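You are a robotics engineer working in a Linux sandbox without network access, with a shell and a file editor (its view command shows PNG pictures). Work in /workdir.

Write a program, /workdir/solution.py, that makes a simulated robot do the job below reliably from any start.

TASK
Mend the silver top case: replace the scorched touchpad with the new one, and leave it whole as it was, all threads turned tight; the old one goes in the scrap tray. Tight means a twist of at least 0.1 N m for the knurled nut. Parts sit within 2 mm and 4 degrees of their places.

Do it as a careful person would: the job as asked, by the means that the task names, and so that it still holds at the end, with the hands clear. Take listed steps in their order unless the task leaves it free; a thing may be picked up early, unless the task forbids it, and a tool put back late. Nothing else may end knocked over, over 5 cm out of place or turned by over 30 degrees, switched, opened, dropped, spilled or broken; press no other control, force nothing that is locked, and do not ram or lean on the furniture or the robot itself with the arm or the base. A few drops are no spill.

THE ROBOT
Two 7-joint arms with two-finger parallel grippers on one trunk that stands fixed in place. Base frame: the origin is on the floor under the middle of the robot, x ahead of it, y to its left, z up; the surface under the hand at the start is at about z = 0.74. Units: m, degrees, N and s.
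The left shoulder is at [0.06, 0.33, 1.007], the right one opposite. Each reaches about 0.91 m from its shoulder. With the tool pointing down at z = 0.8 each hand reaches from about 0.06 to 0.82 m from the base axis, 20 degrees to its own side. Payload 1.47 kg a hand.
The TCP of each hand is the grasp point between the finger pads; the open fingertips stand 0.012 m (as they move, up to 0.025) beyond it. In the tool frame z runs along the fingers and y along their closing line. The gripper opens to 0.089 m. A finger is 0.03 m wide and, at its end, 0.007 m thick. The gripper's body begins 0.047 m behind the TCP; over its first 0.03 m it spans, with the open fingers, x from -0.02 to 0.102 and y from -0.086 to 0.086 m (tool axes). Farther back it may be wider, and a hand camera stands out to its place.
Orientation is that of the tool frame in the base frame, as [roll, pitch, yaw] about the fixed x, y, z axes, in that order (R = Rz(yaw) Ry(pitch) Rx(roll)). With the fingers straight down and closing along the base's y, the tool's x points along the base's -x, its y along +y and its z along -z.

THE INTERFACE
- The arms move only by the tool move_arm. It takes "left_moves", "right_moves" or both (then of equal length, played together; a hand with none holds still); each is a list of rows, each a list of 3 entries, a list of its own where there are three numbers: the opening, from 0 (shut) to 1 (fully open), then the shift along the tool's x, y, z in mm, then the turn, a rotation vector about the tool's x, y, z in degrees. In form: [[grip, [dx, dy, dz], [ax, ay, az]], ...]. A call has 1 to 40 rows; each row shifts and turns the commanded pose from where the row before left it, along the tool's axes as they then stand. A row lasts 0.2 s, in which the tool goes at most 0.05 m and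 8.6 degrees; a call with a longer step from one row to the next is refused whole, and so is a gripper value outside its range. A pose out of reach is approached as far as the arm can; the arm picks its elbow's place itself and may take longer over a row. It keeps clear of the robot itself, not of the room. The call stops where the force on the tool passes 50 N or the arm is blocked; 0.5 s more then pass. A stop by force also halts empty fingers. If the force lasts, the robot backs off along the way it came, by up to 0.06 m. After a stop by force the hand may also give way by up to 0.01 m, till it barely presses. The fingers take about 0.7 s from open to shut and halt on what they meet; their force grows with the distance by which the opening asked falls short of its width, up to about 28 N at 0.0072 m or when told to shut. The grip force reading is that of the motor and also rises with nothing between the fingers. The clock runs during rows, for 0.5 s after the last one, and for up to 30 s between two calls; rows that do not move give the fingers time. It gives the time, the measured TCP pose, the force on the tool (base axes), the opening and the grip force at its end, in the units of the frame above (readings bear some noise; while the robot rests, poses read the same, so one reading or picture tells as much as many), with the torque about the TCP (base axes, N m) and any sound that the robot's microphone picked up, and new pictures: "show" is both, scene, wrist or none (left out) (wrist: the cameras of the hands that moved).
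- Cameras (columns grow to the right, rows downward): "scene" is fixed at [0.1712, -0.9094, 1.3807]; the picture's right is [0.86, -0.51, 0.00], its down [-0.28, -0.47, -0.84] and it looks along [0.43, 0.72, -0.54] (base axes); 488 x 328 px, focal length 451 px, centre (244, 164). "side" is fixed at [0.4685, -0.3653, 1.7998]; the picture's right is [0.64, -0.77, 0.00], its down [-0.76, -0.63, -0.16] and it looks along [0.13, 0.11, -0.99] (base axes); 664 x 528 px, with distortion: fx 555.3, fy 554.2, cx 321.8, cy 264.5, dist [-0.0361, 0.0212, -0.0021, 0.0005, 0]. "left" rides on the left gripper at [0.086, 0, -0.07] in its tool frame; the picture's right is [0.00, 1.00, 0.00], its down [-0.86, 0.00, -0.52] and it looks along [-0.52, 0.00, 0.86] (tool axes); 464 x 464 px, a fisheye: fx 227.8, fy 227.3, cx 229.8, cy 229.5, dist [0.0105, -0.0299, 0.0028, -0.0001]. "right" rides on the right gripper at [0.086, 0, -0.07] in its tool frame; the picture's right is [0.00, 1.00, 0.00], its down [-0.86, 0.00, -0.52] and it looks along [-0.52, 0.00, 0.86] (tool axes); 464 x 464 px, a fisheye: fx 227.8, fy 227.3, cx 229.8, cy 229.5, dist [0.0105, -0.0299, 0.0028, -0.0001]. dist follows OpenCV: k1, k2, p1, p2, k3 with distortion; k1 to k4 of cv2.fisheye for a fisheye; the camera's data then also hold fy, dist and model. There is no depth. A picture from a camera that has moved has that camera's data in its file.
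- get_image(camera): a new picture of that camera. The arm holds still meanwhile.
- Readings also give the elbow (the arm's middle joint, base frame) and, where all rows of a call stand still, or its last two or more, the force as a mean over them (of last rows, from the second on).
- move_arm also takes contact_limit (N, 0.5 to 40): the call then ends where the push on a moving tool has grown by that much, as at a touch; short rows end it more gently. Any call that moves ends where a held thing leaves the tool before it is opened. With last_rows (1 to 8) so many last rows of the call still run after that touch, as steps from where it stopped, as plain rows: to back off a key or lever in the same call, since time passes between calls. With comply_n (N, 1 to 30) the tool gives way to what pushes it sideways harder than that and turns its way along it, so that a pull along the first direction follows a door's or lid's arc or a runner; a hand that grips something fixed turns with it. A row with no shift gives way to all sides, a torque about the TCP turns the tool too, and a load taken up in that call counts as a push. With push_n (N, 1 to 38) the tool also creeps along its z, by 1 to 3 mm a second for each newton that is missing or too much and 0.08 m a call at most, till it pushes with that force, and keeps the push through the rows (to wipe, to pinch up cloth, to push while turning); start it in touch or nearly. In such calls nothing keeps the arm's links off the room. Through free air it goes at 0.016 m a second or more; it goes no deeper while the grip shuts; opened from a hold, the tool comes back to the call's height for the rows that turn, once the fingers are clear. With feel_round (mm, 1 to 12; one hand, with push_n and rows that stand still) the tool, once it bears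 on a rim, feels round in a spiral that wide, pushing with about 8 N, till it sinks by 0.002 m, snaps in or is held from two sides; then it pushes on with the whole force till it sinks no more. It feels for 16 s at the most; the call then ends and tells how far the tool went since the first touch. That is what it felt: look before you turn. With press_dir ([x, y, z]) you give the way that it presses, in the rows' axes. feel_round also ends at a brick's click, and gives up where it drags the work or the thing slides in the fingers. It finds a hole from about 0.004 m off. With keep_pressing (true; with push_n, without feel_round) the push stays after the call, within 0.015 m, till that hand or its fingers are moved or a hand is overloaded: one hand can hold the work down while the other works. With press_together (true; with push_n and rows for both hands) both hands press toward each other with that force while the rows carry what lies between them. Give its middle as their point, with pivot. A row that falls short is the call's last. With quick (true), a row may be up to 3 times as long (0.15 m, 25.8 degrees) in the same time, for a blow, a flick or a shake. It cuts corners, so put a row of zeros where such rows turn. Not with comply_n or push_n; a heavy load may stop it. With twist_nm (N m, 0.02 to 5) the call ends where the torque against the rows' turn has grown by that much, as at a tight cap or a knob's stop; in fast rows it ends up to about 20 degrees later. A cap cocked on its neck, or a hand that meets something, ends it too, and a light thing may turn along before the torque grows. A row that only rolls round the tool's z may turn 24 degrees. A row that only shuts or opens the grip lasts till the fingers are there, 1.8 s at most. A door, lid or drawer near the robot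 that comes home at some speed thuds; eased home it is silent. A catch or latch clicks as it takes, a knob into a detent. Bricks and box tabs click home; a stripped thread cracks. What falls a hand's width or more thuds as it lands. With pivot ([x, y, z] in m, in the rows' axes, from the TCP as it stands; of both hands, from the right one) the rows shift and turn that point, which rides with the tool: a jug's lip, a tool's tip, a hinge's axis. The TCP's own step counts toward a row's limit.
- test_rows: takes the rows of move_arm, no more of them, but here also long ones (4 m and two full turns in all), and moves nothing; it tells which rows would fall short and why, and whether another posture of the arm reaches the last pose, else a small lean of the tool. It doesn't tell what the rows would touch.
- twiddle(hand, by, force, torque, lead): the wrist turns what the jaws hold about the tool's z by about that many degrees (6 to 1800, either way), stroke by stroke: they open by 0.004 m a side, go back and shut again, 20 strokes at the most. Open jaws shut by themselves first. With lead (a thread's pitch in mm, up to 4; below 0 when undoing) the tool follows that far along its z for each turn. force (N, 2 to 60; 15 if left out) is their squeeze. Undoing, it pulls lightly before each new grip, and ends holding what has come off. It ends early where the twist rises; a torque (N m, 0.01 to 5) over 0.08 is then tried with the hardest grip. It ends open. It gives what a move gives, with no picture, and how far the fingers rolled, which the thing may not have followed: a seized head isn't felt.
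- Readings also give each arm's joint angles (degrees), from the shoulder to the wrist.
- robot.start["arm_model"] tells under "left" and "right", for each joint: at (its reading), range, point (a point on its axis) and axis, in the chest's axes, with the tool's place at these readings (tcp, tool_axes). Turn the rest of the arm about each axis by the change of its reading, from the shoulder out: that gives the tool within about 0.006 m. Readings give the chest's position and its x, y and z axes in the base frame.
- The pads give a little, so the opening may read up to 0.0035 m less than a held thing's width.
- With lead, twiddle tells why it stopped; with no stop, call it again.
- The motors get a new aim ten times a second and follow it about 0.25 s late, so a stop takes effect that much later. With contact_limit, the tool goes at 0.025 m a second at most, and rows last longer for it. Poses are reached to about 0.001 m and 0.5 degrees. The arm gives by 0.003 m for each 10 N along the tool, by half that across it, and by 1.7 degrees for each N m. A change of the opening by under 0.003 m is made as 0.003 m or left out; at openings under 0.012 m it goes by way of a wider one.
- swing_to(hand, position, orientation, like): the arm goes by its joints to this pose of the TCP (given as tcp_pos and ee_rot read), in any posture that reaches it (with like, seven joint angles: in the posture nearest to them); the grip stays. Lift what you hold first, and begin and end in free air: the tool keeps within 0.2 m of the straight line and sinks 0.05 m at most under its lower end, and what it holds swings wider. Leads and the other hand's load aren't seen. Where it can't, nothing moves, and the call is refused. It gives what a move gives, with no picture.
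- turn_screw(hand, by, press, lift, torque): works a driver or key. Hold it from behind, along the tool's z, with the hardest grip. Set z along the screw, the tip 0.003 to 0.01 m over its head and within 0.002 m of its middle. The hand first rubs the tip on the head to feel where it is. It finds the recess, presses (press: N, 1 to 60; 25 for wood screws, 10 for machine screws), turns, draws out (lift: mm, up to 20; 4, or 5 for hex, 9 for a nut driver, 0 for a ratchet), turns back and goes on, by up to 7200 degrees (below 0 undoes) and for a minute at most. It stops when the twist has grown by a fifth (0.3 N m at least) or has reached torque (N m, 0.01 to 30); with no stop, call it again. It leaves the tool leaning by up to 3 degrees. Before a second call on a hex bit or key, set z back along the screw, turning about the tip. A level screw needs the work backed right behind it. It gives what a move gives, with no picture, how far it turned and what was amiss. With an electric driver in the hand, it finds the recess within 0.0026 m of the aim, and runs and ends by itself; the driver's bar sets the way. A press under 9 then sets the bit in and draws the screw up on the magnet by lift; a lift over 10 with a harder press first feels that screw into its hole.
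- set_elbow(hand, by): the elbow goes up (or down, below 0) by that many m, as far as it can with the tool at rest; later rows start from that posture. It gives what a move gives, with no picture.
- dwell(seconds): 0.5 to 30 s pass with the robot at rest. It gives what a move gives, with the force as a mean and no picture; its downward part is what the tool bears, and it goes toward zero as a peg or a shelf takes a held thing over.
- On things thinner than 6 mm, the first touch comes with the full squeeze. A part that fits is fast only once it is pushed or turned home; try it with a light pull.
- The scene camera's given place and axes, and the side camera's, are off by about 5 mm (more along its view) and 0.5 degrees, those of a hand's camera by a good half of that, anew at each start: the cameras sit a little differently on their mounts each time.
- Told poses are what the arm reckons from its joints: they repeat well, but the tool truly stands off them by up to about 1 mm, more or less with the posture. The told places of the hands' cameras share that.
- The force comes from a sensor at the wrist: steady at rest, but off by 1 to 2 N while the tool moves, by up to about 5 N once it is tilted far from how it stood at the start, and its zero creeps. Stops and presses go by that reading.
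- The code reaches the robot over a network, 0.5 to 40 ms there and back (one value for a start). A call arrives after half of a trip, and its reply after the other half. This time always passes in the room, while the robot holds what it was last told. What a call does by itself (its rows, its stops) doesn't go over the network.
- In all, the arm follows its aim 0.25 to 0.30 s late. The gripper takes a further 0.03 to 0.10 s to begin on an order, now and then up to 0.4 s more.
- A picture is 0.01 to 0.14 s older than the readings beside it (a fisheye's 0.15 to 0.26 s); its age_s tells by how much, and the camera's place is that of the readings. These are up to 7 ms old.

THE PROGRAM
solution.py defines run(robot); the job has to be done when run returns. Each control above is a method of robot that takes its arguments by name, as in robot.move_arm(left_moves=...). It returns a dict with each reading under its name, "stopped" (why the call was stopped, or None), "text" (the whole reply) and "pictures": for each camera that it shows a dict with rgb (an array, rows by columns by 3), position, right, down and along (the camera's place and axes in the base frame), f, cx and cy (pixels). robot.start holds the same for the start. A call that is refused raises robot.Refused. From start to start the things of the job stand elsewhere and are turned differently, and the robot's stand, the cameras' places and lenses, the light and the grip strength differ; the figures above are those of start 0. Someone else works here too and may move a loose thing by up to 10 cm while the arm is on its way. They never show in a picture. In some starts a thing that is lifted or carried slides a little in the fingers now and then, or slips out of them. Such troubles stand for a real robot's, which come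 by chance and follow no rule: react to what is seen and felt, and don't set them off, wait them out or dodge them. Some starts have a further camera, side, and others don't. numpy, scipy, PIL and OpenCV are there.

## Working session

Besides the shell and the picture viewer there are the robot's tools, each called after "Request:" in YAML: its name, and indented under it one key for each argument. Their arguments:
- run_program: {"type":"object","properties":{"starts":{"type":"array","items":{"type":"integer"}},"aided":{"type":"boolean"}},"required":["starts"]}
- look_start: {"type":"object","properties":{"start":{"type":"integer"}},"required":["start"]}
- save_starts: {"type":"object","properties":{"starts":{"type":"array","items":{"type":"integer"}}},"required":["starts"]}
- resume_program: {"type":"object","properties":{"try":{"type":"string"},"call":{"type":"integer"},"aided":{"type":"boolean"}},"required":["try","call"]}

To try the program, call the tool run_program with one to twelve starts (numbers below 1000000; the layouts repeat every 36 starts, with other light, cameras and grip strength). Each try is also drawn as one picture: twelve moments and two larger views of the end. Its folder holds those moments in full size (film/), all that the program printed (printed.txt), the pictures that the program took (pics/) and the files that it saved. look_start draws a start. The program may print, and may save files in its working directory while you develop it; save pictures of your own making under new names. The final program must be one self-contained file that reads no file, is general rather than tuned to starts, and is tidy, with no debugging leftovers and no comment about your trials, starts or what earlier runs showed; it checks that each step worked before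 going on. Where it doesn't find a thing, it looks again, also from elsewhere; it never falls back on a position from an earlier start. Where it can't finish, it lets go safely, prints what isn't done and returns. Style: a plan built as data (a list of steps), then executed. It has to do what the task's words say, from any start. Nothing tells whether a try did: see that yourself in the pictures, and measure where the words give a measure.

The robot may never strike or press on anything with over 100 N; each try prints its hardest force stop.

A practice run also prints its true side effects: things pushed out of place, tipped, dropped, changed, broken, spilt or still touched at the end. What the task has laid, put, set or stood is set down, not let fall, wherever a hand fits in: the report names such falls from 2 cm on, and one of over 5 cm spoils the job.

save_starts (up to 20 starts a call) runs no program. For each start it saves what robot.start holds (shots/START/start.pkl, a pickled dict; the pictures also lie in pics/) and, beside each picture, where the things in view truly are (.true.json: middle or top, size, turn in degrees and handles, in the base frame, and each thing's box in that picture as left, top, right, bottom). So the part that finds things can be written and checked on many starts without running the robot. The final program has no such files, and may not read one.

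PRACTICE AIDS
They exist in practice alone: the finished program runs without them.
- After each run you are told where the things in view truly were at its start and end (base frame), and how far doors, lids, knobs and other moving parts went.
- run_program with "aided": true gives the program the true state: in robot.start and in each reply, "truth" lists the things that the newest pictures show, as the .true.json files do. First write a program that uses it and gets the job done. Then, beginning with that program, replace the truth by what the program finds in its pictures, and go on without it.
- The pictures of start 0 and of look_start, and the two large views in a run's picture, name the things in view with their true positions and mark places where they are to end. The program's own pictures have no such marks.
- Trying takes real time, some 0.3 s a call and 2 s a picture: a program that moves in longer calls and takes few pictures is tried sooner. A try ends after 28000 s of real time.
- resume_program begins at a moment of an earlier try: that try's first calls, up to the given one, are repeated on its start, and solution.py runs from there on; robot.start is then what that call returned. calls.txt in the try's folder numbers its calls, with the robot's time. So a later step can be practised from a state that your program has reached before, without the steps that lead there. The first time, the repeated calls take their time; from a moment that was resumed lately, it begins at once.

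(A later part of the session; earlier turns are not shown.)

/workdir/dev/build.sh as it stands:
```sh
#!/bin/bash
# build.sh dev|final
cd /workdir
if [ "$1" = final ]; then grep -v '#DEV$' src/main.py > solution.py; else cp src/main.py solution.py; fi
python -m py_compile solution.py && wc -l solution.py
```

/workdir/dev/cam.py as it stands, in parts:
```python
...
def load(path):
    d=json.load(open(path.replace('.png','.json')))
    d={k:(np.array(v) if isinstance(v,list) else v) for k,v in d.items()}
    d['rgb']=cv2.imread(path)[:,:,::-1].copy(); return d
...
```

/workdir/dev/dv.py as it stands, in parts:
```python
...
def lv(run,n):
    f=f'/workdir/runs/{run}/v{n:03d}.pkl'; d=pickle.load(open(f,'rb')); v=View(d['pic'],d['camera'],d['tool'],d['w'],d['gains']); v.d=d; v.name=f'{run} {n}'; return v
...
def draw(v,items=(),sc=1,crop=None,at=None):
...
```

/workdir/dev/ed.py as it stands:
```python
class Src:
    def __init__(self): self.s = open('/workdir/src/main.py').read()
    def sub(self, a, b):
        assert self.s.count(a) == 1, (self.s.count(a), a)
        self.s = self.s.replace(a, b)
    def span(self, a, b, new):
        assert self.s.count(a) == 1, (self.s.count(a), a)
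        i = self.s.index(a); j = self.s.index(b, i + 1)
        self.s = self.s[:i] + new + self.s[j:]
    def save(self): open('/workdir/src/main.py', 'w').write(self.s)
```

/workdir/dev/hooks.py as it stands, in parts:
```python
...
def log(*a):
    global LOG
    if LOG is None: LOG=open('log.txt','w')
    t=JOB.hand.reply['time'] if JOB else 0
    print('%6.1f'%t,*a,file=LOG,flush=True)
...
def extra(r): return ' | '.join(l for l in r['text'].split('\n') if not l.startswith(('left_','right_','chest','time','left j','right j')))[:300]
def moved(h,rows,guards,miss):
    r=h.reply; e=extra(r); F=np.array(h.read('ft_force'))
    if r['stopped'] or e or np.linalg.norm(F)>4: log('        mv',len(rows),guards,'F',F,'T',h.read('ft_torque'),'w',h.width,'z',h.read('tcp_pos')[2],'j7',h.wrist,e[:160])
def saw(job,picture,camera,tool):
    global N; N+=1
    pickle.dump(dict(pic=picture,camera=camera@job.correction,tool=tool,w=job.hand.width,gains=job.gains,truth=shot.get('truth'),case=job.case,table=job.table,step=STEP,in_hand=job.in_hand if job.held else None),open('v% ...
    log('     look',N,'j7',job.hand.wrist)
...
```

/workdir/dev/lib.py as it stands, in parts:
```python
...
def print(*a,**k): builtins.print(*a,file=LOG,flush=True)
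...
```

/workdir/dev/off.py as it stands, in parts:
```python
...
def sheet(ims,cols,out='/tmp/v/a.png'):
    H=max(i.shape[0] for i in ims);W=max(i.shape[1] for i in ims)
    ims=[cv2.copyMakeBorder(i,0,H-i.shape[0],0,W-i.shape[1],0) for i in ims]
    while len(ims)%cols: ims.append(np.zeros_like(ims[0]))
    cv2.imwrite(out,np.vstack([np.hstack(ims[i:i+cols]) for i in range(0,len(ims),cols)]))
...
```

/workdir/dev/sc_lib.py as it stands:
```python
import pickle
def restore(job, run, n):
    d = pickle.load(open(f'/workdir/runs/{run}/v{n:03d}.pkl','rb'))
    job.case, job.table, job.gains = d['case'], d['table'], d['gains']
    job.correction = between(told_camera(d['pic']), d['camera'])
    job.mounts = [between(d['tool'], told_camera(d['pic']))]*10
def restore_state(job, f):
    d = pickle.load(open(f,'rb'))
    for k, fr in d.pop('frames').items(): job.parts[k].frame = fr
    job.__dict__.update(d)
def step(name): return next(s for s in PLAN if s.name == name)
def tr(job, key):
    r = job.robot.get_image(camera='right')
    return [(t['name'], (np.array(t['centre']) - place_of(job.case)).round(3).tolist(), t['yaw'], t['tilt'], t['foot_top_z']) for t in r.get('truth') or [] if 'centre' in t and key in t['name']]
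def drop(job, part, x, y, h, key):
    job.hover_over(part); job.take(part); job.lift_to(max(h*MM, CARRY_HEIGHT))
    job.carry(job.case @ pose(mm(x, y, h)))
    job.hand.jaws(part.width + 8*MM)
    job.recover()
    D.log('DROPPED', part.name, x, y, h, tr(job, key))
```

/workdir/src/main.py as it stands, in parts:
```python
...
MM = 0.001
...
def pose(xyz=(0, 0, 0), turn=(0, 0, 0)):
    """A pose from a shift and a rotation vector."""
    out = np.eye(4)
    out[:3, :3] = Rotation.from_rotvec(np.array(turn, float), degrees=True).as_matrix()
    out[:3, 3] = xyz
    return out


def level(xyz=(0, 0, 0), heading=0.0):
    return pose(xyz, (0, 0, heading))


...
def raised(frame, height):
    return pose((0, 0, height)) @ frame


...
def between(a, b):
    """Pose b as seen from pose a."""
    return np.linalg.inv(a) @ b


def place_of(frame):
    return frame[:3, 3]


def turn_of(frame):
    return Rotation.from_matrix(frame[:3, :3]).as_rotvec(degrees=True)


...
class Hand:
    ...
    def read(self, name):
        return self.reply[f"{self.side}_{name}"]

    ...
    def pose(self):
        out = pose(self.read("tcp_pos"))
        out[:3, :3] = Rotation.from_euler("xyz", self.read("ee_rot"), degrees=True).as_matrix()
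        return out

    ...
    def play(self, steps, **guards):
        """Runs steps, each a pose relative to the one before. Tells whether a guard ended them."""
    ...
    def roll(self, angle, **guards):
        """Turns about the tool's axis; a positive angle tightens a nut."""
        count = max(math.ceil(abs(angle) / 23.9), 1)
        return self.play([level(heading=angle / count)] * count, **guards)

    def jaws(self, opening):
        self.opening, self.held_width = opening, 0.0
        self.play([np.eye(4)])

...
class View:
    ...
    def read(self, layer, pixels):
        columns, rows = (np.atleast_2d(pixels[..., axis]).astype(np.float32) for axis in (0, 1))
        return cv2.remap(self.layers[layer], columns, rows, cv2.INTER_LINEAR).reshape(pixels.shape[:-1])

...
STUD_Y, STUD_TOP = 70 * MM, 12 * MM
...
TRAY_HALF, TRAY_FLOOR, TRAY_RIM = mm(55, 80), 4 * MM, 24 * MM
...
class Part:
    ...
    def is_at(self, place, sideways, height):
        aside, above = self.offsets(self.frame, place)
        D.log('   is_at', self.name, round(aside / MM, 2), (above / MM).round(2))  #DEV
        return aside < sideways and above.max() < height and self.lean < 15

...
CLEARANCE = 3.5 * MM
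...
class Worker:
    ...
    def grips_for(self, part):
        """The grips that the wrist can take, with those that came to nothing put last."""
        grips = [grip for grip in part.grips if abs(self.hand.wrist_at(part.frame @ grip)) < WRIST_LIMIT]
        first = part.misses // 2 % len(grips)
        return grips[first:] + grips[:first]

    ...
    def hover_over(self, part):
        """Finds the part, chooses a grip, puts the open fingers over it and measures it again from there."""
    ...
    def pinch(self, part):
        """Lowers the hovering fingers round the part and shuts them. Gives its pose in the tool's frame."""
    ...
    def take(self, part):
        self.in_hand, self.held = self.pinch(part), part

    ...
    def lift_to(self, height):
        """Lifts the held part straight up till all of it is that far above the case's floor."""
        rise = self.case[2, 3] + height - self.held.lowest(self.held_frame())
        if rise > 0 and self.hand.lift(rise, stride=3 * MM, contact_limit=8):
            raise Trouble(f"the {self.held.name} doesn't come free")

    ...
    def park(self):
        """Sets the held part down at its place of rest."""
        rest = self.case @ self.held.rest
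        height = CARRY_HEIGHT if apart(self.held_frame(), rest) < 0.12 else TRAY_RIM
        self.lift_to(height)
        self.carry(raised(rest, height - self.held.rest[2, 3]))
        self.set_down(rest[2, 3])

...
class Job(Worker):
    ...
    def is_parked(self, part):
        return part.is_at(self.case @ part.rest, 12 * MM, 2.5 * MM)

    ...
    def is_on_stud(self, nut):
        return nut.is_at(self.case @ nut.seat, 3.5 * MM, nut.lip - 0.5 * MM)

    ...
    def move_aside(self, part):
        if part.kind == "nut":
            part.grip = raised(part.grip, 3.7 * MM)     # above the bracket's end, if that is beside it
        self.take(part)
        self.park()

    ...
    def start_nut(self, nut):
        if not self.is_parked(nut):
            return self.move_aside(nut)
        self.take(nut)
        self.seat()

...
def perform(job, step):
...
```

```bash
cd /workdir; grep -n "look\|FOUND right nut\|held right" runs/020_start103/log.txt | grep -B4 -A6 " 443.4 .*FOUND"; cat > /tmp/a.py <<'E'
import sys; sys.path.insert(0,'/workdir/dev')
from dv import *
ims=[]
def c(run,n,at,crop=70):
    v=lv(run,n); return draw(v,(),sc=4,crop=crop,at=at)
for n in (3,4): ims.append(c('019_start4',n,(0.604,-0.425,0.755)))
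ims.append(c('019_start4',5,(0.604,-0.37,0.77)))
ims.append(c('019_start4',9,(0.605,-0.37,0.76)))
import re
L=open('/workdir/runs/020_start103/log.txt').read().split('\n')
ns=[int(l.split()[2]) for l in L if ' look ' in l and 438<float(l.split()[0])<473]
print(ns)
for n,at in zip([ns[0],ns[1],ns[2],ns[-2]],[(0.554,-0.415,0.755)]*2+[(0.554,-0.37,0.77),(0.554,-0.37,0.765)]): ims.append(c('020_start103',n,at))
sheet(ims,4)
E
python /tmp/a.py; grep -n "def sheet" -A8 dev/off.py
```

```text
226: 434.5      look 59 j7 -88.1
228: 438.0      look 60 j7 -84.5
233: 440.4      look 61 j7 -102.9
236: 443.4      look 62 j7 -94.7
238: 443.4    FOUND right nut [553.87 -415.31 746.25 -0.00 0.00 -0.00] in case [-0.33 -115.11 -0.63 -0.00 0.00 -0.22] [([0.552, -0.186, 0.752], 134.0, 0), ([0.554, -0.416, 0.752], 112.0, 0)] lean 0
242: 450.8      look 63 j7 -88.6
243: 450.8    held right nut in case [-0.86 -70.37 16.12 -0.28 -0.07 -0.09] slid [-0.19 -0.85 -0.00 0.00 0.00 -0.00] [0.58 1.  ]
244: 452.8      look 64 j7 -89.2
245: 452.8    held right nut in case [0.38 -69.74 15.65 0.22 -0.13 -0.10] slid [0.05 -0.12 -0.00 0.00 0.00 -0.00] [0.58 1.  ]
248: 460.0      look 65 j7 135.6
249: 460.0    held right nut in case [1.41 -69.27 9.50 0.24 -0.43 115.95] slid [-0.12 -0.53 -0.00 0.00 0.00 -0.00] [1. 1.]
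[61, 62, 63, 64, 65, 66, 67]
18:def sheet(ims,cols,out='/tmp/v/a.png'):
19-    H=max(i.shape[0] for i in ims);W=max(i.shape[1] for i in ims)
20-    ims=[cv2.copyMakeBorder(i,0,H-i.shape[0],0,W-i.shape[1],0) for i in ims]
21-    while len(ims)%cols: ims.append(np.zeros_like(ims[0]))
22-    cv2.imwrite(out,np.vstack([np.hstack(ims[i:i+cols]) for i in range(0,len(ims),cols)]))
23-def tr(v,name): return [t for t in v.truth if t['name']==name and 'centre' in t]
24-def six(T): return np.r_[T[:3,3]*1000,Rotation.from_matrix(T[:3,:3]).as_rotvec(degrees=True)]
```

View /tmp/v/a.png

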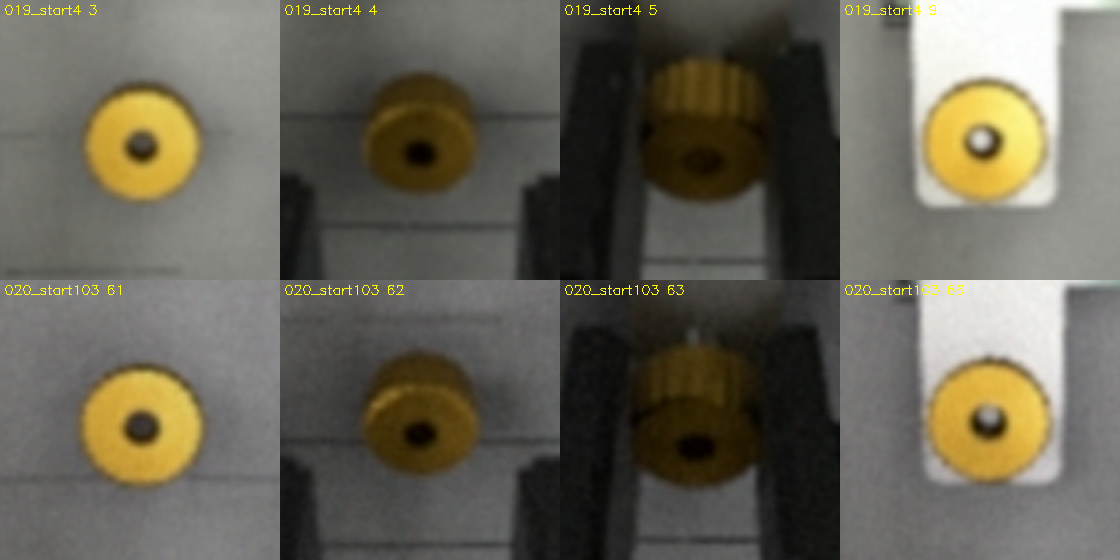

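```bash
cd /workdir; cat > /tmp/e.py <<'E'
import sys; sys.path.insert(0,'/workdir/dev')
from ed import Src
S=Src()
S.sub('''        """Its pose in the tool's frame once the fingers have shut on it and so turned it square to them.
        A nut on its side counts as level when the hand has tipped it far enough to drop onto its face."""
        tips = between(tool, self.frame @ self.grip)
        pitch = turn_of(tips)[1] - (50 if self.lean > 55 else 0)
        return pose(place_of(tips) * (1, 0, 1), (0, pitch, 0)) @ np.linalg.inv(self.grip)
''','''        """Its pose in the tool's frame once the fingers have shut on it and so turned it square to them."""
        tips = between(tool, self.frame @ self.grip)
        return pose(place_of(tips) * (1, 0, 1), turn_of(tips) * (0, 1, 0)) @ np.linalg.inv(self.grip)
''')
S.sub('''    misses: int = 0
    tight: bool = False
''','''    misses: int = 0
    run_down: bool = False
    tight: bool = False
''')
S.span('''    def is_tight(self, nut):''','''    def is_in_tray''','''    def is_down(self, nut):
        return nut.is_at(self.case @ nut.seat, 3.5 * MM, 1.7 * MM)

    def is_started(self, nut):
        """The right way up, a nut stops on top of the thread; upside down, it sinks without being turned."""
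        return self.is_on_stud(nut) and (nut.run_down or not self.is_down(nut))

    def is_tight(self, nut):
        return nut.tight and self.is_down(nut)

''')
S.span('''    def move_aside(self, part):''','''    def unscrew''','''    def move_aside(self, part):
        if part.lean > 55:
            # A nut that has toppled lies with its top away from its stud.
            return self.tip(part, -np.sign(between(part.frame, self.case @ part.seat)[1, 3]), 0, 50)
        if part.kind == "nut":
            part.grip = raised(part.grip, SHALLOW)
        self.take(part)
        self.park()

    def tip(self, nut, side, first_pitch, last_pitch):
        """Parks a nut a quarter turn over, by pitching the hand. That side of it (+y or -y) comes up."""
        grips = [grip for grip in self.grips_for(nut) if abs(grip[1, 0]) > 0.9]
        nut.grip = raised(max(grips, key=lambda grip: side * grip[1, 0]), SHALLOW) @ pose(turn=(0, first_pitch, 0))
        self.take(nut)
        self.lift_to(TRAY_RIM)
        self.in_hand = self.in_hand @ nut.grip @ pose(turn=(0, first_pitch - last_pitch, 0)) @ np.linalg.inv(nut.grip)
        self.park()

''')
S.sub('''    def start_nut(self, nut):
        if not self.is_parked(nut):''','''    def start_nut(self, nut):
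        nut.run_down = False
        if self.is_down(nut):
            return self.tip(nut, np.sign(nut.seat[1, 3]), -20, 55)
        if not self.is_parked(nut):''')
S.sub('''        if not self.is_on_stud(nut):
            return self.start_nut(nut)
        seat = self.case @ nut.seat
        fall = nut.frame[2, 3] - seat[2, 3] - 0.5 * MM
        self.pinch(nut)
''','''        if not self.is_started(nut):
            return self.start_nut(nut)
        seat = self.case @ nut.seat
        fall = nut.frame[2, 3] - seat[2, 3] - 0.5 * MM
        self.pinch(nut)
        nut.run_down = True
''')
S.sub('Job.start_nut, "right nut", Job.is_on_stud','Job.start_nut, "right nut", Job.is_started')
S.sub('Job.start_nut, "left nut", Job.is_on_stud','Job.start_nut, "left nut", Job.is_started')
S.sub('''CARRY_HEIGHT = STUD_TOP + CLEARANCE
''','''CARRY_HEIGHT = STUD_TOP + CLEARANCE
SHALLOW = 3.7 * MM      # a grip so much higher on a stray nut stays above the bracket's end
''')
S.save()
E
python /tmp/e.py; dev/build.sh dev
cat > dev/scenario.py <<'E'
exec(open('/workdir/dev/sc_lib.py').read())
def scenario(g, job):
    P = job.parts; h = job.hand; R = job.robot
    if R.start['time'] > 700:
        restore_state(job, '/workdir/runs/020_start103/s0722.0.pkl')
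        for name in ('left nut', 'right nut'):
            nut = P[name]
            job.hover_over(nut); job.pinch(nut)
            def feel(tag):
                h.reply = R.dwell(seconds=0.5)
                T = [(t['yaw']) for t in R.get_image(camera='right').get('truth') if 'centre' in t and 'nut' in t['name']]
                D.log(tag, 'j7', h.wrist, 'T', h.read('ft_torque'), T, D.extra(h.reply))
            feel('rest')
            for a in ([-1]*8 + [-2]*6 if name == 'left nut' else [1]*8 + [2]*14):
                h.roll(a); feel('roll %d' % a)
            h.jaws(0.026)
        return True
    restore_state(job, '/workdir/runs/017_start4/s0451.8.pkl')
    for name in ('right nut', 'left nut'):
        nut = P[name]
        job.hover_over(nut); job.tip(nut, np.sign(nut.seat[1, 3]), -20, 55)
        job.hover_over(nut); D.log('TIP1', tr(job, 'nut'))
        job.move_aside(nut)
        job.hover_over(nut); D.log('TIP2', tr(job, 'nut'))
        ok = perform(job, step('start the %s on its stud' % name))
        D.log('RESULT', ok, tr(job, 'nut'))
    return True
E
```

```text
1152 solution.py
```

Request:
resume_program:
  try: "017_start4"
  call: 380
  aided: true

```text
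start 4: the program crashed; ended at 508 s after 33 calls; force stops 0; side effects: none; picture: runs/021_start4/film.png
truly, at the start (base frame, m): new touchpad middle [0.491, -0.52, 0.746], turned -108.0 degrees; touchpad bracket middle [0.604, -0.3, 0.756], turned -90.0 degrees; knurled nut middle [0.604, -0.23, 0.758], turned -90.0 degrees; knurled nut middle [0.604, -0.37, 0.758], turned -90.0 degrees; scorched touchpad middle [0.62, -0.3, 0.753], turned -90.0 degrees; scrap tray top [0.74, 0.01, 0.744], turned -90.0 degrees; scrap tray middle [0.74, 0.01, 0.752], turned -90.0 degrees; silver top case middle [0.69, -0.3, 0.752], turned -90.0 degrees; pink foam rest middle [0.615, -0.575, 0.745], turned -90.0 degrees
truly, at the end (base frame, m): new touchpad middle [0.62, -0.299, 0.753], turned -90.0 degrees; touchpad bracket middle [0.605, -0.3, 0.756], turned -90.0 degrees; knurled nut middle [0.604, -0.185, 0.752], turned 137.0 degrees; knurled nut middle [0.605, -0.407, 0.752], turned -166.0 degrees; scorched touchpad middle [0.725, 0.036, 0.75], turned -90.0 degrees; scrap tray top [0.74, 0.01, 0.744], turned -90.0 degrees; silver top case middle [0.69, -0.3, 0.752], turned -90.0 degrees; pink foam rest middle [0.615, -0.575, 0.745], turned -90.0 degrees; touchpad leaflet middle [0.952, -0.243, 0.873], turned -88.0 degrees; scrap tray middle [0.74, 0.01, 0.752], turned -90.0 degrees
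Traceback (most recent call last):
  File "solution.py", line 1146, in run
    if D.begin(globals(), job): return  #DEV
       ~~~~~~~^^^^^^^^^^^^^^^^
  File "/workdir/dev/hooks.py", line 30, in begin
    ns=dict(g); exec(open('/workdir/dev/scenario.py').read(),ns); return ns['scenario'](g,job)
                                                                         ~~~~~~~~~~~~~~^^^^^^^
  File "<string>", line 24, in scenario
  File "solution.py", line 786, in hover_over
    first = self.find(part)
  File "solution.py", line 750, in find
    if view := self.look_closely(part, grip):
               ~~~~~~~~~~~~~~~~~^^^^^^^^^^^^
  File "solution.py", line 744, in look_closely
    view = self.look_from(over @ pose((-part.stand_off, 0, -0.075)))
  File "solution.py", line 705, in look_from
    self.fly(leaned_into_reach(tool))
    ~~~~~~~~^^^^^^^^^^^^^^^^^^^^^^^^^
  File "solution.py", line 702, in fly
    self.hand.travel(target)
    ~~~~~~~~~~~~~~~~^^^^^^^^
  File "solution.py", line 201, in travel
    self.move(target, spin=self.wrist + drift - self.wrist_at(target))
    ~~~~~~~~~^^^^^^^^^^^^^^^^^^^^^^^^^^^^^^^^^^^^^^^^^^^^^^^^^^^^^^^^^
  File "solution.py", line 194, in move
    return self.play([between(a, b) for a, b in zip(path, path[1:])], **guards)
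           ~~~~~~~~~^^^^^^^^^^^^^^^^^^^^^^^^^^^^^^^^^^^^^^^^^^^^^^^^^^^^^^^^^^^
  File "solution.py", line 182, in play
    raise Trouble(stopped or "the arm fell short of its aim")
<run_path>.Trouble: the arm fell short of its aim
```

Request:
resume_program:
  try: "020_start103"
  call: 513
  aided: true

```text
start 103: the program ran to its end; ended at 812 s after 135 calls; force stops 0; side effects: none; picture: runs/022_start103/film.png
truly, at the start (base frame, m): new touchpad middle [0.509, -0.568, 0.754], turned 157.0 degrees; touchpad bracket middle [0.554, -0.3, 0.756], turned -90.0 degrees; knurled nut middle [0.554, -0.23, 0.758], turned -90.0 degrees; knurled nut middle [0.554, -0.37, 0.758], turned -90.0 degrees; scorched touchpad middle [0.57, -0.3, 0.753], turned -90.0 degrees; scrap tray top [0.69, 0.01, 0.744], turned -90.0 degrees; scrap tray middle [0.69, 0.01, 0.752], turned -90.0 degrees; pink foam rest middle [0.527, -0.617, 0.745], turned -103.0 degrees; silver top case middle [0.64, -0.3, 0.752], turned -90.0 degrees
truly, at the end (base frame, m): new touchpad middle [0.57, -0.3, 0.753], turned -90.0 degrees; touchpad bracket middle [0.554, -0.3, 0.756], turned -90.0 degrees; knurled nut middle [0.554, -0.23, 0.758], turned 120.0 degrees; knurled nut middle [0.554, -0.37, 0.758], turned 84.0 degrees; scorched touchpad middle [0.688, 0.013, 0.75], turned -89.0 degrees; scrap tray top [0.69, 0.01, 0.744], turned -90.0 degrees; silver top case middle [0.64, -0.3, 0.752], turned -90.0 degrees; pink foam rest middle [0.526, -0.617, 0.745], turned -103.0 degrees; touchpad leaflet middle [0.893, -0.351, 0.873], turned -85.0 degrees; scrap tray middle [0.69, 0.01, 0.752], turned -90.0 degrees
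```

```bash
cd /workdir; grep -v "  look \|shows" runs/021_start4/log.txt | cut -c1-260; echo; grep "rest\|roll" runs/022_start103/log.txt | cut -c1-200
```

```text
 458.6       drift [-0.01  1.04  0.03]
 460.7       drift [-0.38 -0.82 -0.4 ]
 462.7    FOUND right nut [604.17 -414.03 746.64 -0.00 0.00 -0.00] in case [-0.26 -114.50 -0.03 -0.00 0.00 0.02] [([0.604, -0.185, 0.752], 137.0, 0), ([0.604, -0.414, 0.752], 157.0, 0)] lean 0
 468.1       drift [0.53 0.09 0.75]
 477.6         mv 4 {'contact_limit': 4} F [-0.5  0.3  0.1] T [-0.06, -0.03, 0.06] w 0.0176 z 0.7735 j7 123.1 stopped in row 4 (right hand): the force on the tool changed by as much as was asked; the commanded pose now lies on the row's line, as far along as t
 485.9       drift [-0.7   0.83  0.35]
 486.9       body [604.32 -412.15 751.57 -85.36 -3.87 -10.09] 85 0.2
 488.0       drift [-0.32 -0.85 -0.05]
 489.8       body [604.38 -411.61 755.72 -87.62 2.85 -1.34] 88 0.37
 489.8    FOUND right nut [604.38 -411.61 746.52 0.00 0.00 -2.70] in case [-0.05 -112.08 -0.15 0.00 0.00 -2.68] [([0.604, -0.185, 0.752], 137.0, 0), ([0.604, -0.411, 0.756], 178.0, 90)] lean 88
 489.8 TIP1 [('knurled nut', [-0.0, 0.115, 0.005], 137.0, 0, [0.747, 0.758]), ('knurled nut', [-0.0, -0.111, 0.009], 178.0, 90, [0.745, 0.767])]
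 502.2       drift [-0.14  0.53  0.83]
 504.9         mv 17 {'contact_limit': 2.0} F [-0.1  0.   0.4] T [-0.09, -0.02, 0.05] w 0.0176 z 0.7745 j7 -85.0 stopped in row 3 (right hand): the force on the tool changed by as much as was asked; the commanded pose now lies on the row's line, as far along a
 507.7         mv 28 {} F [-0.5  0.3 -0.5] T [-0.09, -0.03, 0.06] w 0.0264 z 0.8025 j7 -81.5 right hand out of reach, approached as far as the arm can: row 2 (row 2: the arm is stretched; short by 0.003 m and 7.0 degrees)

 733.5 rest j7 -73.8 T [0.04, -0.16, 0.0] [111.0, 88.0] 
 735.3 roll -1 j7 -74.3 T [0.11, -0.11, 0.0] [111.0, 88.0] 
 737.0 roll -1 j7 -75.2 T [0.03, -0.16, 0.03] [111.0, 88.0] 
 738.8 roll -1 j7 -76.0 T [0.05, -0.2, 0.01] [111.0, 88.0] 
 740.6 roll -1 j7 -76.9 T [0.1, -0.12, -0.06] [111.0, 88.0] 
 742.4 roll -1 j7 -77.7 T [0.03, -0.17, -0.03] [111.0, 88.0] 
 744.1 roll -1 j7 -78.7 T [0.06, -0.12, -0.03] [111.0, 88.0] 
 745.9 roll -1 j7 -79.6 T [0.01, -0.05, -0.06] [112.0, 88.0] 
 747.7 roll -1 j7 -80.4 T [0.02, -0.15, -0.03] [112.0, 88.0] 
 750.3 roll -2 j7 -82.0 T [-0.04, -0.1, -0.1] [112.0, 88.0] 
 752.9 roll -2 j7 -83.9 T [-0.02, -0.03, -0.01] [113.0, 88.0] 
 754.6 roll -2 j7 -85.6 T [-0.04, -0.06, -0.05] [114.0, 88.0] 
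 756.4 roll -2 j7 -87.6 T [0.04, -0.17, -0.08] [116.0, 88.0] 
 758.2 roll -2 j7 -89.4 T [0.06, -0.13, -0.07] [118.0, 88.0] 
 759.9 roll -2 j7 -91.1 T [-0.01, -0.1, -0.02] [120.0, 88.0] 
 772.1 rest j7 -90.9 T [0.1, -0.16, -0.02] [120.0, 88.0] 
 773.9 roll 1 j7 -90.1 T [0.04, -0.1, 0.08] [120.0, 88.0] 
 775.7 roll 1 j7 -89.3 T [0.07, -0.19, 0.07] [120.0, 88.0] 
 777.5 roll 1 j7 -88.1 T [0.0, -0.11, 0.06] [120.0, 87.0] 
 779.2 roll 1 j7 -87.3 T [0.05, -0.04, 0.0] [120.0, 87.0] 
 781.0 roll 1 j7 -86.5 T [0.01, -0.08, 0.03] [120.0, 87.0] 
 782.8 roll 1 j7 -85.6 T [0.03, -0.2, 0.03] [120.0, 87.0] 
 784.5 roll 1 j7 -84.5 T [0.05, -0.2, 0.06] [120.0, 87.0] 
 786.3 roll 1 j7 -83.9 T [0.08, -0.14, 0.08] [120.0, 87.0] 
 788.1 roll 2 j7 -81.8 T [0.02, -0.07, 0.0] [120.0, 87.0] 
 789.9 roll 2 j7 -79.9 T [0.05, -0.09, 0.02] [120.0, 87.0] 
 791.6 roll 2 j7 -78.1 T [0.02, -0.07, 0.06] [120.0, 87.0] 
 793.4 roll 2 j7 -76.5 T [0.03, -0.07, 0.04] [120.0, 87.0] 
 795.2 roll 2 j7 -74.7 T [0.04, -0.08, 0.03] [120.0, 87.0] 
 797.0 roll 2 j7 -72.4 T [0.06, -0.17, 0.1] [120.0, 86.0] 
 798.7 roll 2 j7 -70.7 T [0.16, -0.07, 0.04] [120.0, 86.0] 
 800.5 roll 2 j7 -68.8 T [0.08, -0.04, 0.11] [120.0, 86.0] 
 802.3 roll 2 j7 -67.1 T [0.02, -0.12, 0.1] [120.0, 85.0] 
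 804.0 roll 2 j7 -65.7 T [0.15, 0.0, 0.13] [120.0, 85.0] 
 805.8 roll 2 j7 -63.8 T [0.13, 0.05, 0.06] [120.0, 85.0] 
 807.7 roll 2 j7 -61.4 T [0.1, -0.13, 0.09] [120.0, 85.0] 
 809.4 roll 2 j7 -59.7 T [0.01, -0.05, 0.06] [120.0, 85.0] 
 811.2 roll 2 j7 -57.9 T [0.09, -0.07, 0.03] [120.0, 84.0] 
```

View /workdir/runs/021_start4/film.png

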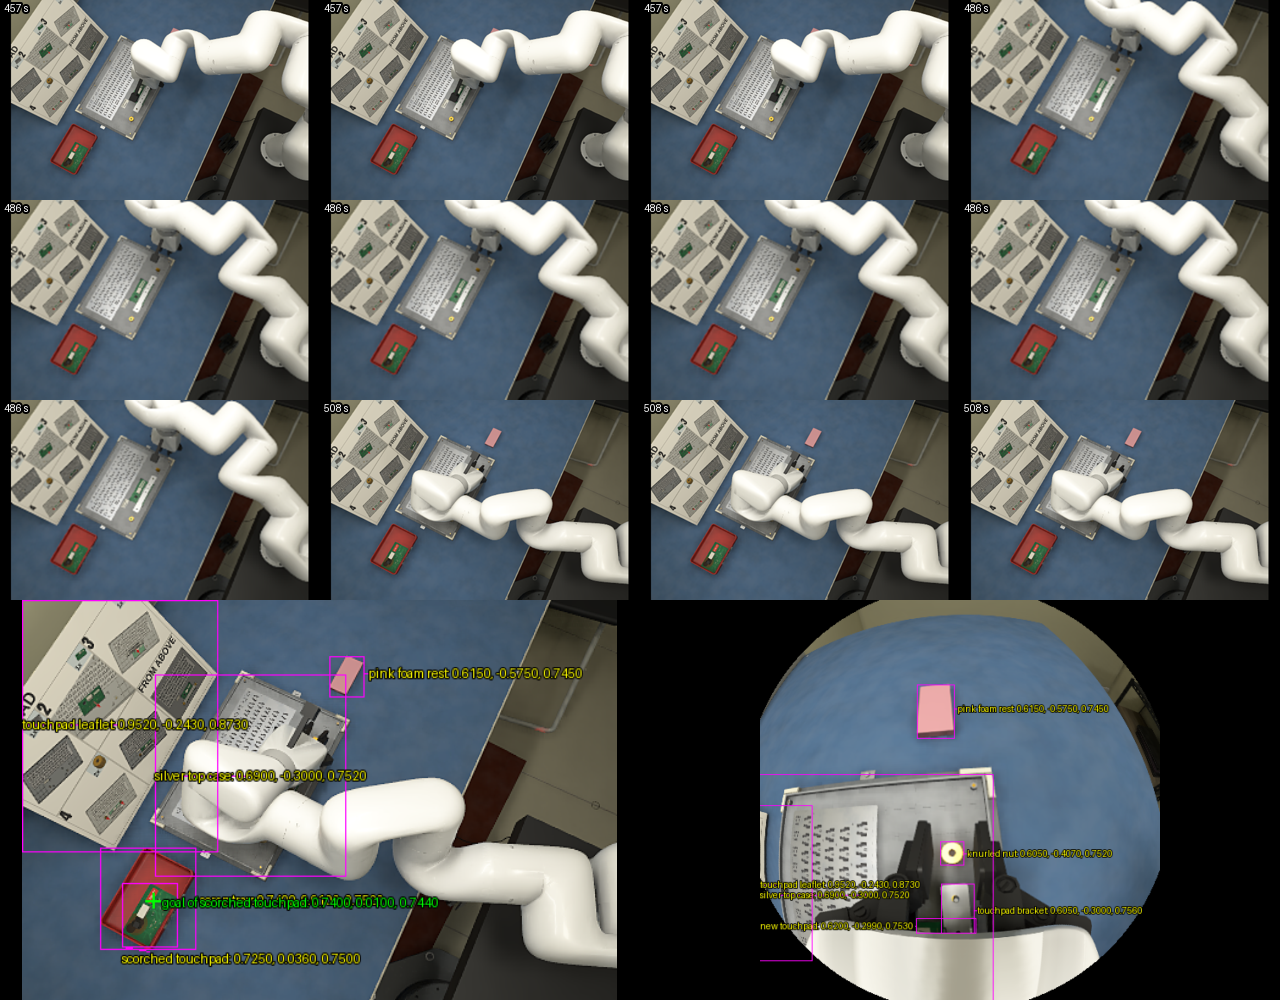

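```bash
cd /workdir; cat runs/021_start4/calls.txt | tail -36 | cut -c1-160; python - <<'E'
s=open('/workdir/dev/hooks.py').read()
s=s.replace("def moved(h,rows,guards,miss):\n","JL=None\ndef moved(h,rows,guards,miss):\n    global JL\n    if JL is None: JL=open('joints.txt','w')\n    print('%6.1f'%h.reply['time'],len(rows),h.read('tcp_pos'),h.read('ee_rot'),h.read('joint angles'),extra(h.reply)[:150],file=JL,flush=True)\n")
open('/workdir/dev/hooks.py','w').write(s)
import pickle
st=pickle.load(open('/workdir/shots/0/start.pkl','rb'))
am=st['arm_model']['right']
print(am)
E
```

```text
378 456.2 s move_arm
379 457.2 s dwell
380 457.2 s get_image
381 458.6 s move_arm
382 459.7 s dwell
383 459.7 s get_image
384 460.7 s move_arm
385 461.7 s move_arm
386 462.7 s dwell
387 462.7 s get_image
388 468.1 s move_arm
389 470.1 s move_arm
390 471.1 s move_arm
391 473.5 s move_arm
392 476.0 s move_arm
393 477.6 s move_arm
394 478.6 s move_arm
395 479.3 s move_arm
396 485.9 s move_arm
397 486.9 s dwell
398 487.0 s get_image
399 488.0 s move_arm
400 488.8 s move_arm
401 489.8 s dwell
402 489.8 s get_image
403 489.9 s get_image
404 494.9 s move_arm
405 496.9 s move_arm
406 497.9 s move_arm
407 500.2 s move_arm
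408 502.2 s move_arm
409 503.8 s move_arm
410 504.9 s move_arm
411 505.9 s move_arm
412 506.7 s move_arm
413 507.7 s move_arm
{'at': [58.77, -45.86, -38.77, 128.03, -26.7, 90.65, -150.83], 'range': [[-175.0, 175.0], [-116.0, 118.0], [-175.0, 175.0], [-3.0, 181.0], [-175.0, 175.0], [-95.0, 178.0], [-175.0, 175.0]], 'point': [[0.06, -0.33, 0.0], [0.06, -0.33, 0.0], [-0.049, -0.5098, 0.204], [-0.0061, -0.5025, 0.2334], [0.3091, -0.3661, 0.3067], [0.3091, -0.3661, 0.3067], [0.3754, -0.329, 0.2097]], 'axis': [[0.0, 0.0, 1.0], [-0.8551, 0.5184, 0.0], [-0.3721, -0.6137, 0.6964], [-0.4406, 0.7771, 0.4494], [0.8727, 0.488, 0.0118], [-0.4881, 0.8728, 0.0002], [0.0003, 0.0004, -1.0]], 'slides': [False, False, False, False, False, False, False], 'tcp': [0.3755, -0.329, 0.0599], 'tool_axes': [[-1.0, -0.0008, -0.0003], [-0.0008, 1.0, 0.0004], [0.0003, 0.0004, -1.0]]}
```

```bash
cd /workdir; grep " look " runs/021_start4/log.txt; cat > /tmp/e.py <<'E'
import sys; sys.path.insert(0,'/workdir/dev')
from ed import Src
S=Src()
S.sub('''spin is the turn about the vertical that it makes on the way."""''','''spin is the change of heading that it rolls through on the way."""''')
S.sub('''        lean = turn_of(target @ np.linalg.inv(level(heading=spin) @ start))''','''        lean = turn_of(target @ np.linalg.inv(start @ level(heading=-spin)))''')
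S.sub('''pose(place_of(start) + t * shift, t * lean) @ level(heading=t * spin) @ pose(turn=turn_of(start))''','''pose(place_of(start) + t * shift, t * lean) @ pose(turn=turn_of(start)) @ level(heading=-t * spin)''')
S.save()
E
python /tmp/e.py; dev/build.sh dev
cat > dev/scenario.py <<'E'
exec(open('/workdir/dev/sc_lib.py').read())
def scenario(g, job):
    P = job.parts; h = job.hand; R = job.robot
    if R.start['time'] > 700:
        restore_state(job, '/workdir/runs/020_start103/s0722.0.pkl')
        def yaws():
            return [(t['yaw'], t['foot_top_z'][0]) for t in R.get_image(camera='right').get('truth') if 'centre' in t and 'nut' in t['name']]
        def twiddle(by, torque):
            h.held_width = 0
            h.reply = R.twiddle(hand='right', by=by, lead=0.8 if by > 0 else -0.8, force=20, **({'torque': torque} if torque else {}))
            h.aim, h.opening = h.pose, h.width
            D.log('TW', by, torque, yaws(), D.extra(h.reply))
        nut = P['left nut']
        job.hover_over(nut); job.pinch(nut)
        D.log('START', yaws())
        for a in [-10] * 8:
            h.roll(a); D.log('roll', a, h.wrist, h.read('ft_torque'), yaws())
        for lim in (0.04, 0.07, 0.1, 0.13, 0.17):
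            h.play([level(heading=2)] * 40, twist_nm=lim); D.log('guard', lim, h.wrist, h.read('ft_torque'), yaws(), D.extra(h.reply)[:80])
            if h.wrist > 50: break
        h.jaws(0.026)
        nut = P['right nut']
        job.hover_over(nut); job.pinch(nut)
        h.roll(-70); D.log('loosened', yaws())
        for torque in (0.04, 0.07, 0.1, 0.13, 0.17, 0.21, 0.25, 0.3, 0.4, 0.5, 0.7):
            twiddle(150, torque)
        return True
    restore_state(job, '/workdir/runs/017_start4/s0451.8.pkl')
    for name in ('right nut', 'left nut'):
        nut = P[name]
        job.hover_over(nut); job.tip(nut, np.sign(nut.seat[1, 3]), -20, 55)
        job.hover_over(nut); D.log('TIP1', tr(job, 'nut'))
        job.move_aside(nut)
        job.hover_over(nut); D.log('TIP2', tr(job, 'nut'))
        ok = perform(job, step('start the %s on its stud' % name))
        D.log('RESULT', ok, tr(job, 'nut'))
    return True
E
```

```text
 459.7      look 1 j7 -100.0
 462.7      look 2 j7 -92.6
 486.9      look 3 j7 69.7
 489.8      look 4 j7 69.6
1152 solution.py
```

Request:
resume_program:
  try: "017_start4"
  call: 380
  aided: true

```text
start 4: the program ran to its end; ended at 804 s after 264 calls; force stops 0; side effects: none; picture: runs/023_start4/film.png
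truly, at the start (base frame, m): new touchpad middle [0.491, -0.52, 0.746], turned -108.0 degrees; touchpad bracket middle [0.604, -0.3, 0.756], turned -90.0 degrees; knurled nut middle [0.604, -0.23, 0.758], turned -90.0 degrees; knurled nut middle [0.604, -0.37, 0.758], turned -90.0 degrees; scorched touchpad middle [0.62, -0.3, 0.753], turned -90.0 degrees; scrap tray top [0.74, 0.01, 0.744], turned -90.0 degrees; scrap tray middle [0.74, 0.01, 0.752], turned -90.0 degrees; silver top case middle [0.69, -0.3, 0.752], turned -90.0 degrees; pink foam rest middle [0.615, -0.575, 0.745], turned -90.0 degrees
truly, at the end (base frame, m): new touchpad middle [0.621, -0.299, 0.753], turned -90.0 degrees; touchpad bracket middle [0.604, -0.299, 0.756], turned -91.0 degrees; knurled nut middle [0.604, -0.229, 0.762], turned 149.0 degrees; knurled nut middle [0.604, -0.369, 0.762], turned 156.0 degrees; scorched touchpad middle [0.725, 0.036, 0.75], turned -90.0 degrees; scrap tray top [0.74, 0.01, 0.744], turned -90.0 degrees; silver top case middle [0.69, -0.299, 0.752], turned -90.0 degrees; scrap tray middle [0.74, 0.01, 0.752], turned -90.0 degrees; touchpad leaflet middle [0.952, -0.243, 0.873], turned -88.0 degrees; pink foam rest middle [0.615, -0.575, 0.745], turned -90.0 degrees
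```

Request:
resume_program:
  try: "020_start103"
  call: 513
  aided: true

```text
start 103: the program ran to its end; ended at 922 s after 73 calls; force stops 0; side effects: none; picture: runs/024_start103/film.png
truly, at the start (base frame, m): new touchpad middle [0.509, -0.568, 0.754], turned 157.0 degrees; touchpad bracket middle [0.554, -0.3, 0.756], turned -90.0 degrees; knurled nut middle [0.554, -0.23, 0.758], turned -90.0 degrees; knurled nut middle [0.554, -0.37, 0.758], turned -90.0 degrees; scorched touchpad middle [0.57, -0.3, 0.753], turned -90.0 degrees; scrap tray top [0.69, 0.01, 0.744], turned -90.0 degrees; scrap tray middle [0.69, 0.01, 0.752], turned -90.0 degrees; pink foam rest middle [0.527, -0.617, 0.745], turned -103.0 degrees; silver top case middle [0.64, -0.3, 0.752], turned -90.0 degrees
truly, at the end (base frame, m): new touchpad middle [0.57, -0.3, 0.753], turned -90.0 degrees; touchpad bracket middle [0.554, -0.299, 0.756], turned -90.0 degrees; knurled nut middle [0.554, -0.23, 0.758], turned 122.0 degrees; knurled nut middle [0.554, -0.37, 0.758], turned 85.0 degrees; scorched touchpad middle [0.688, 0.013, 0.75], turned -89.0 degrees; scrap tray top [0.69, 0.01, 0.744], turned -90.0 degrees; silver top case middle [0.64, -0.3, 0.752], turned -90.0 degrees; pink foam rest middle [0.526, -0.617, 0.745], turned -103.0 degrees; touchpad leaflet middle [0.893, -0.351, 0.873], turned -85.0 degrees; scrap tray middle [0.69, 0.01, 0.752], turned -90.0 degrees
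```

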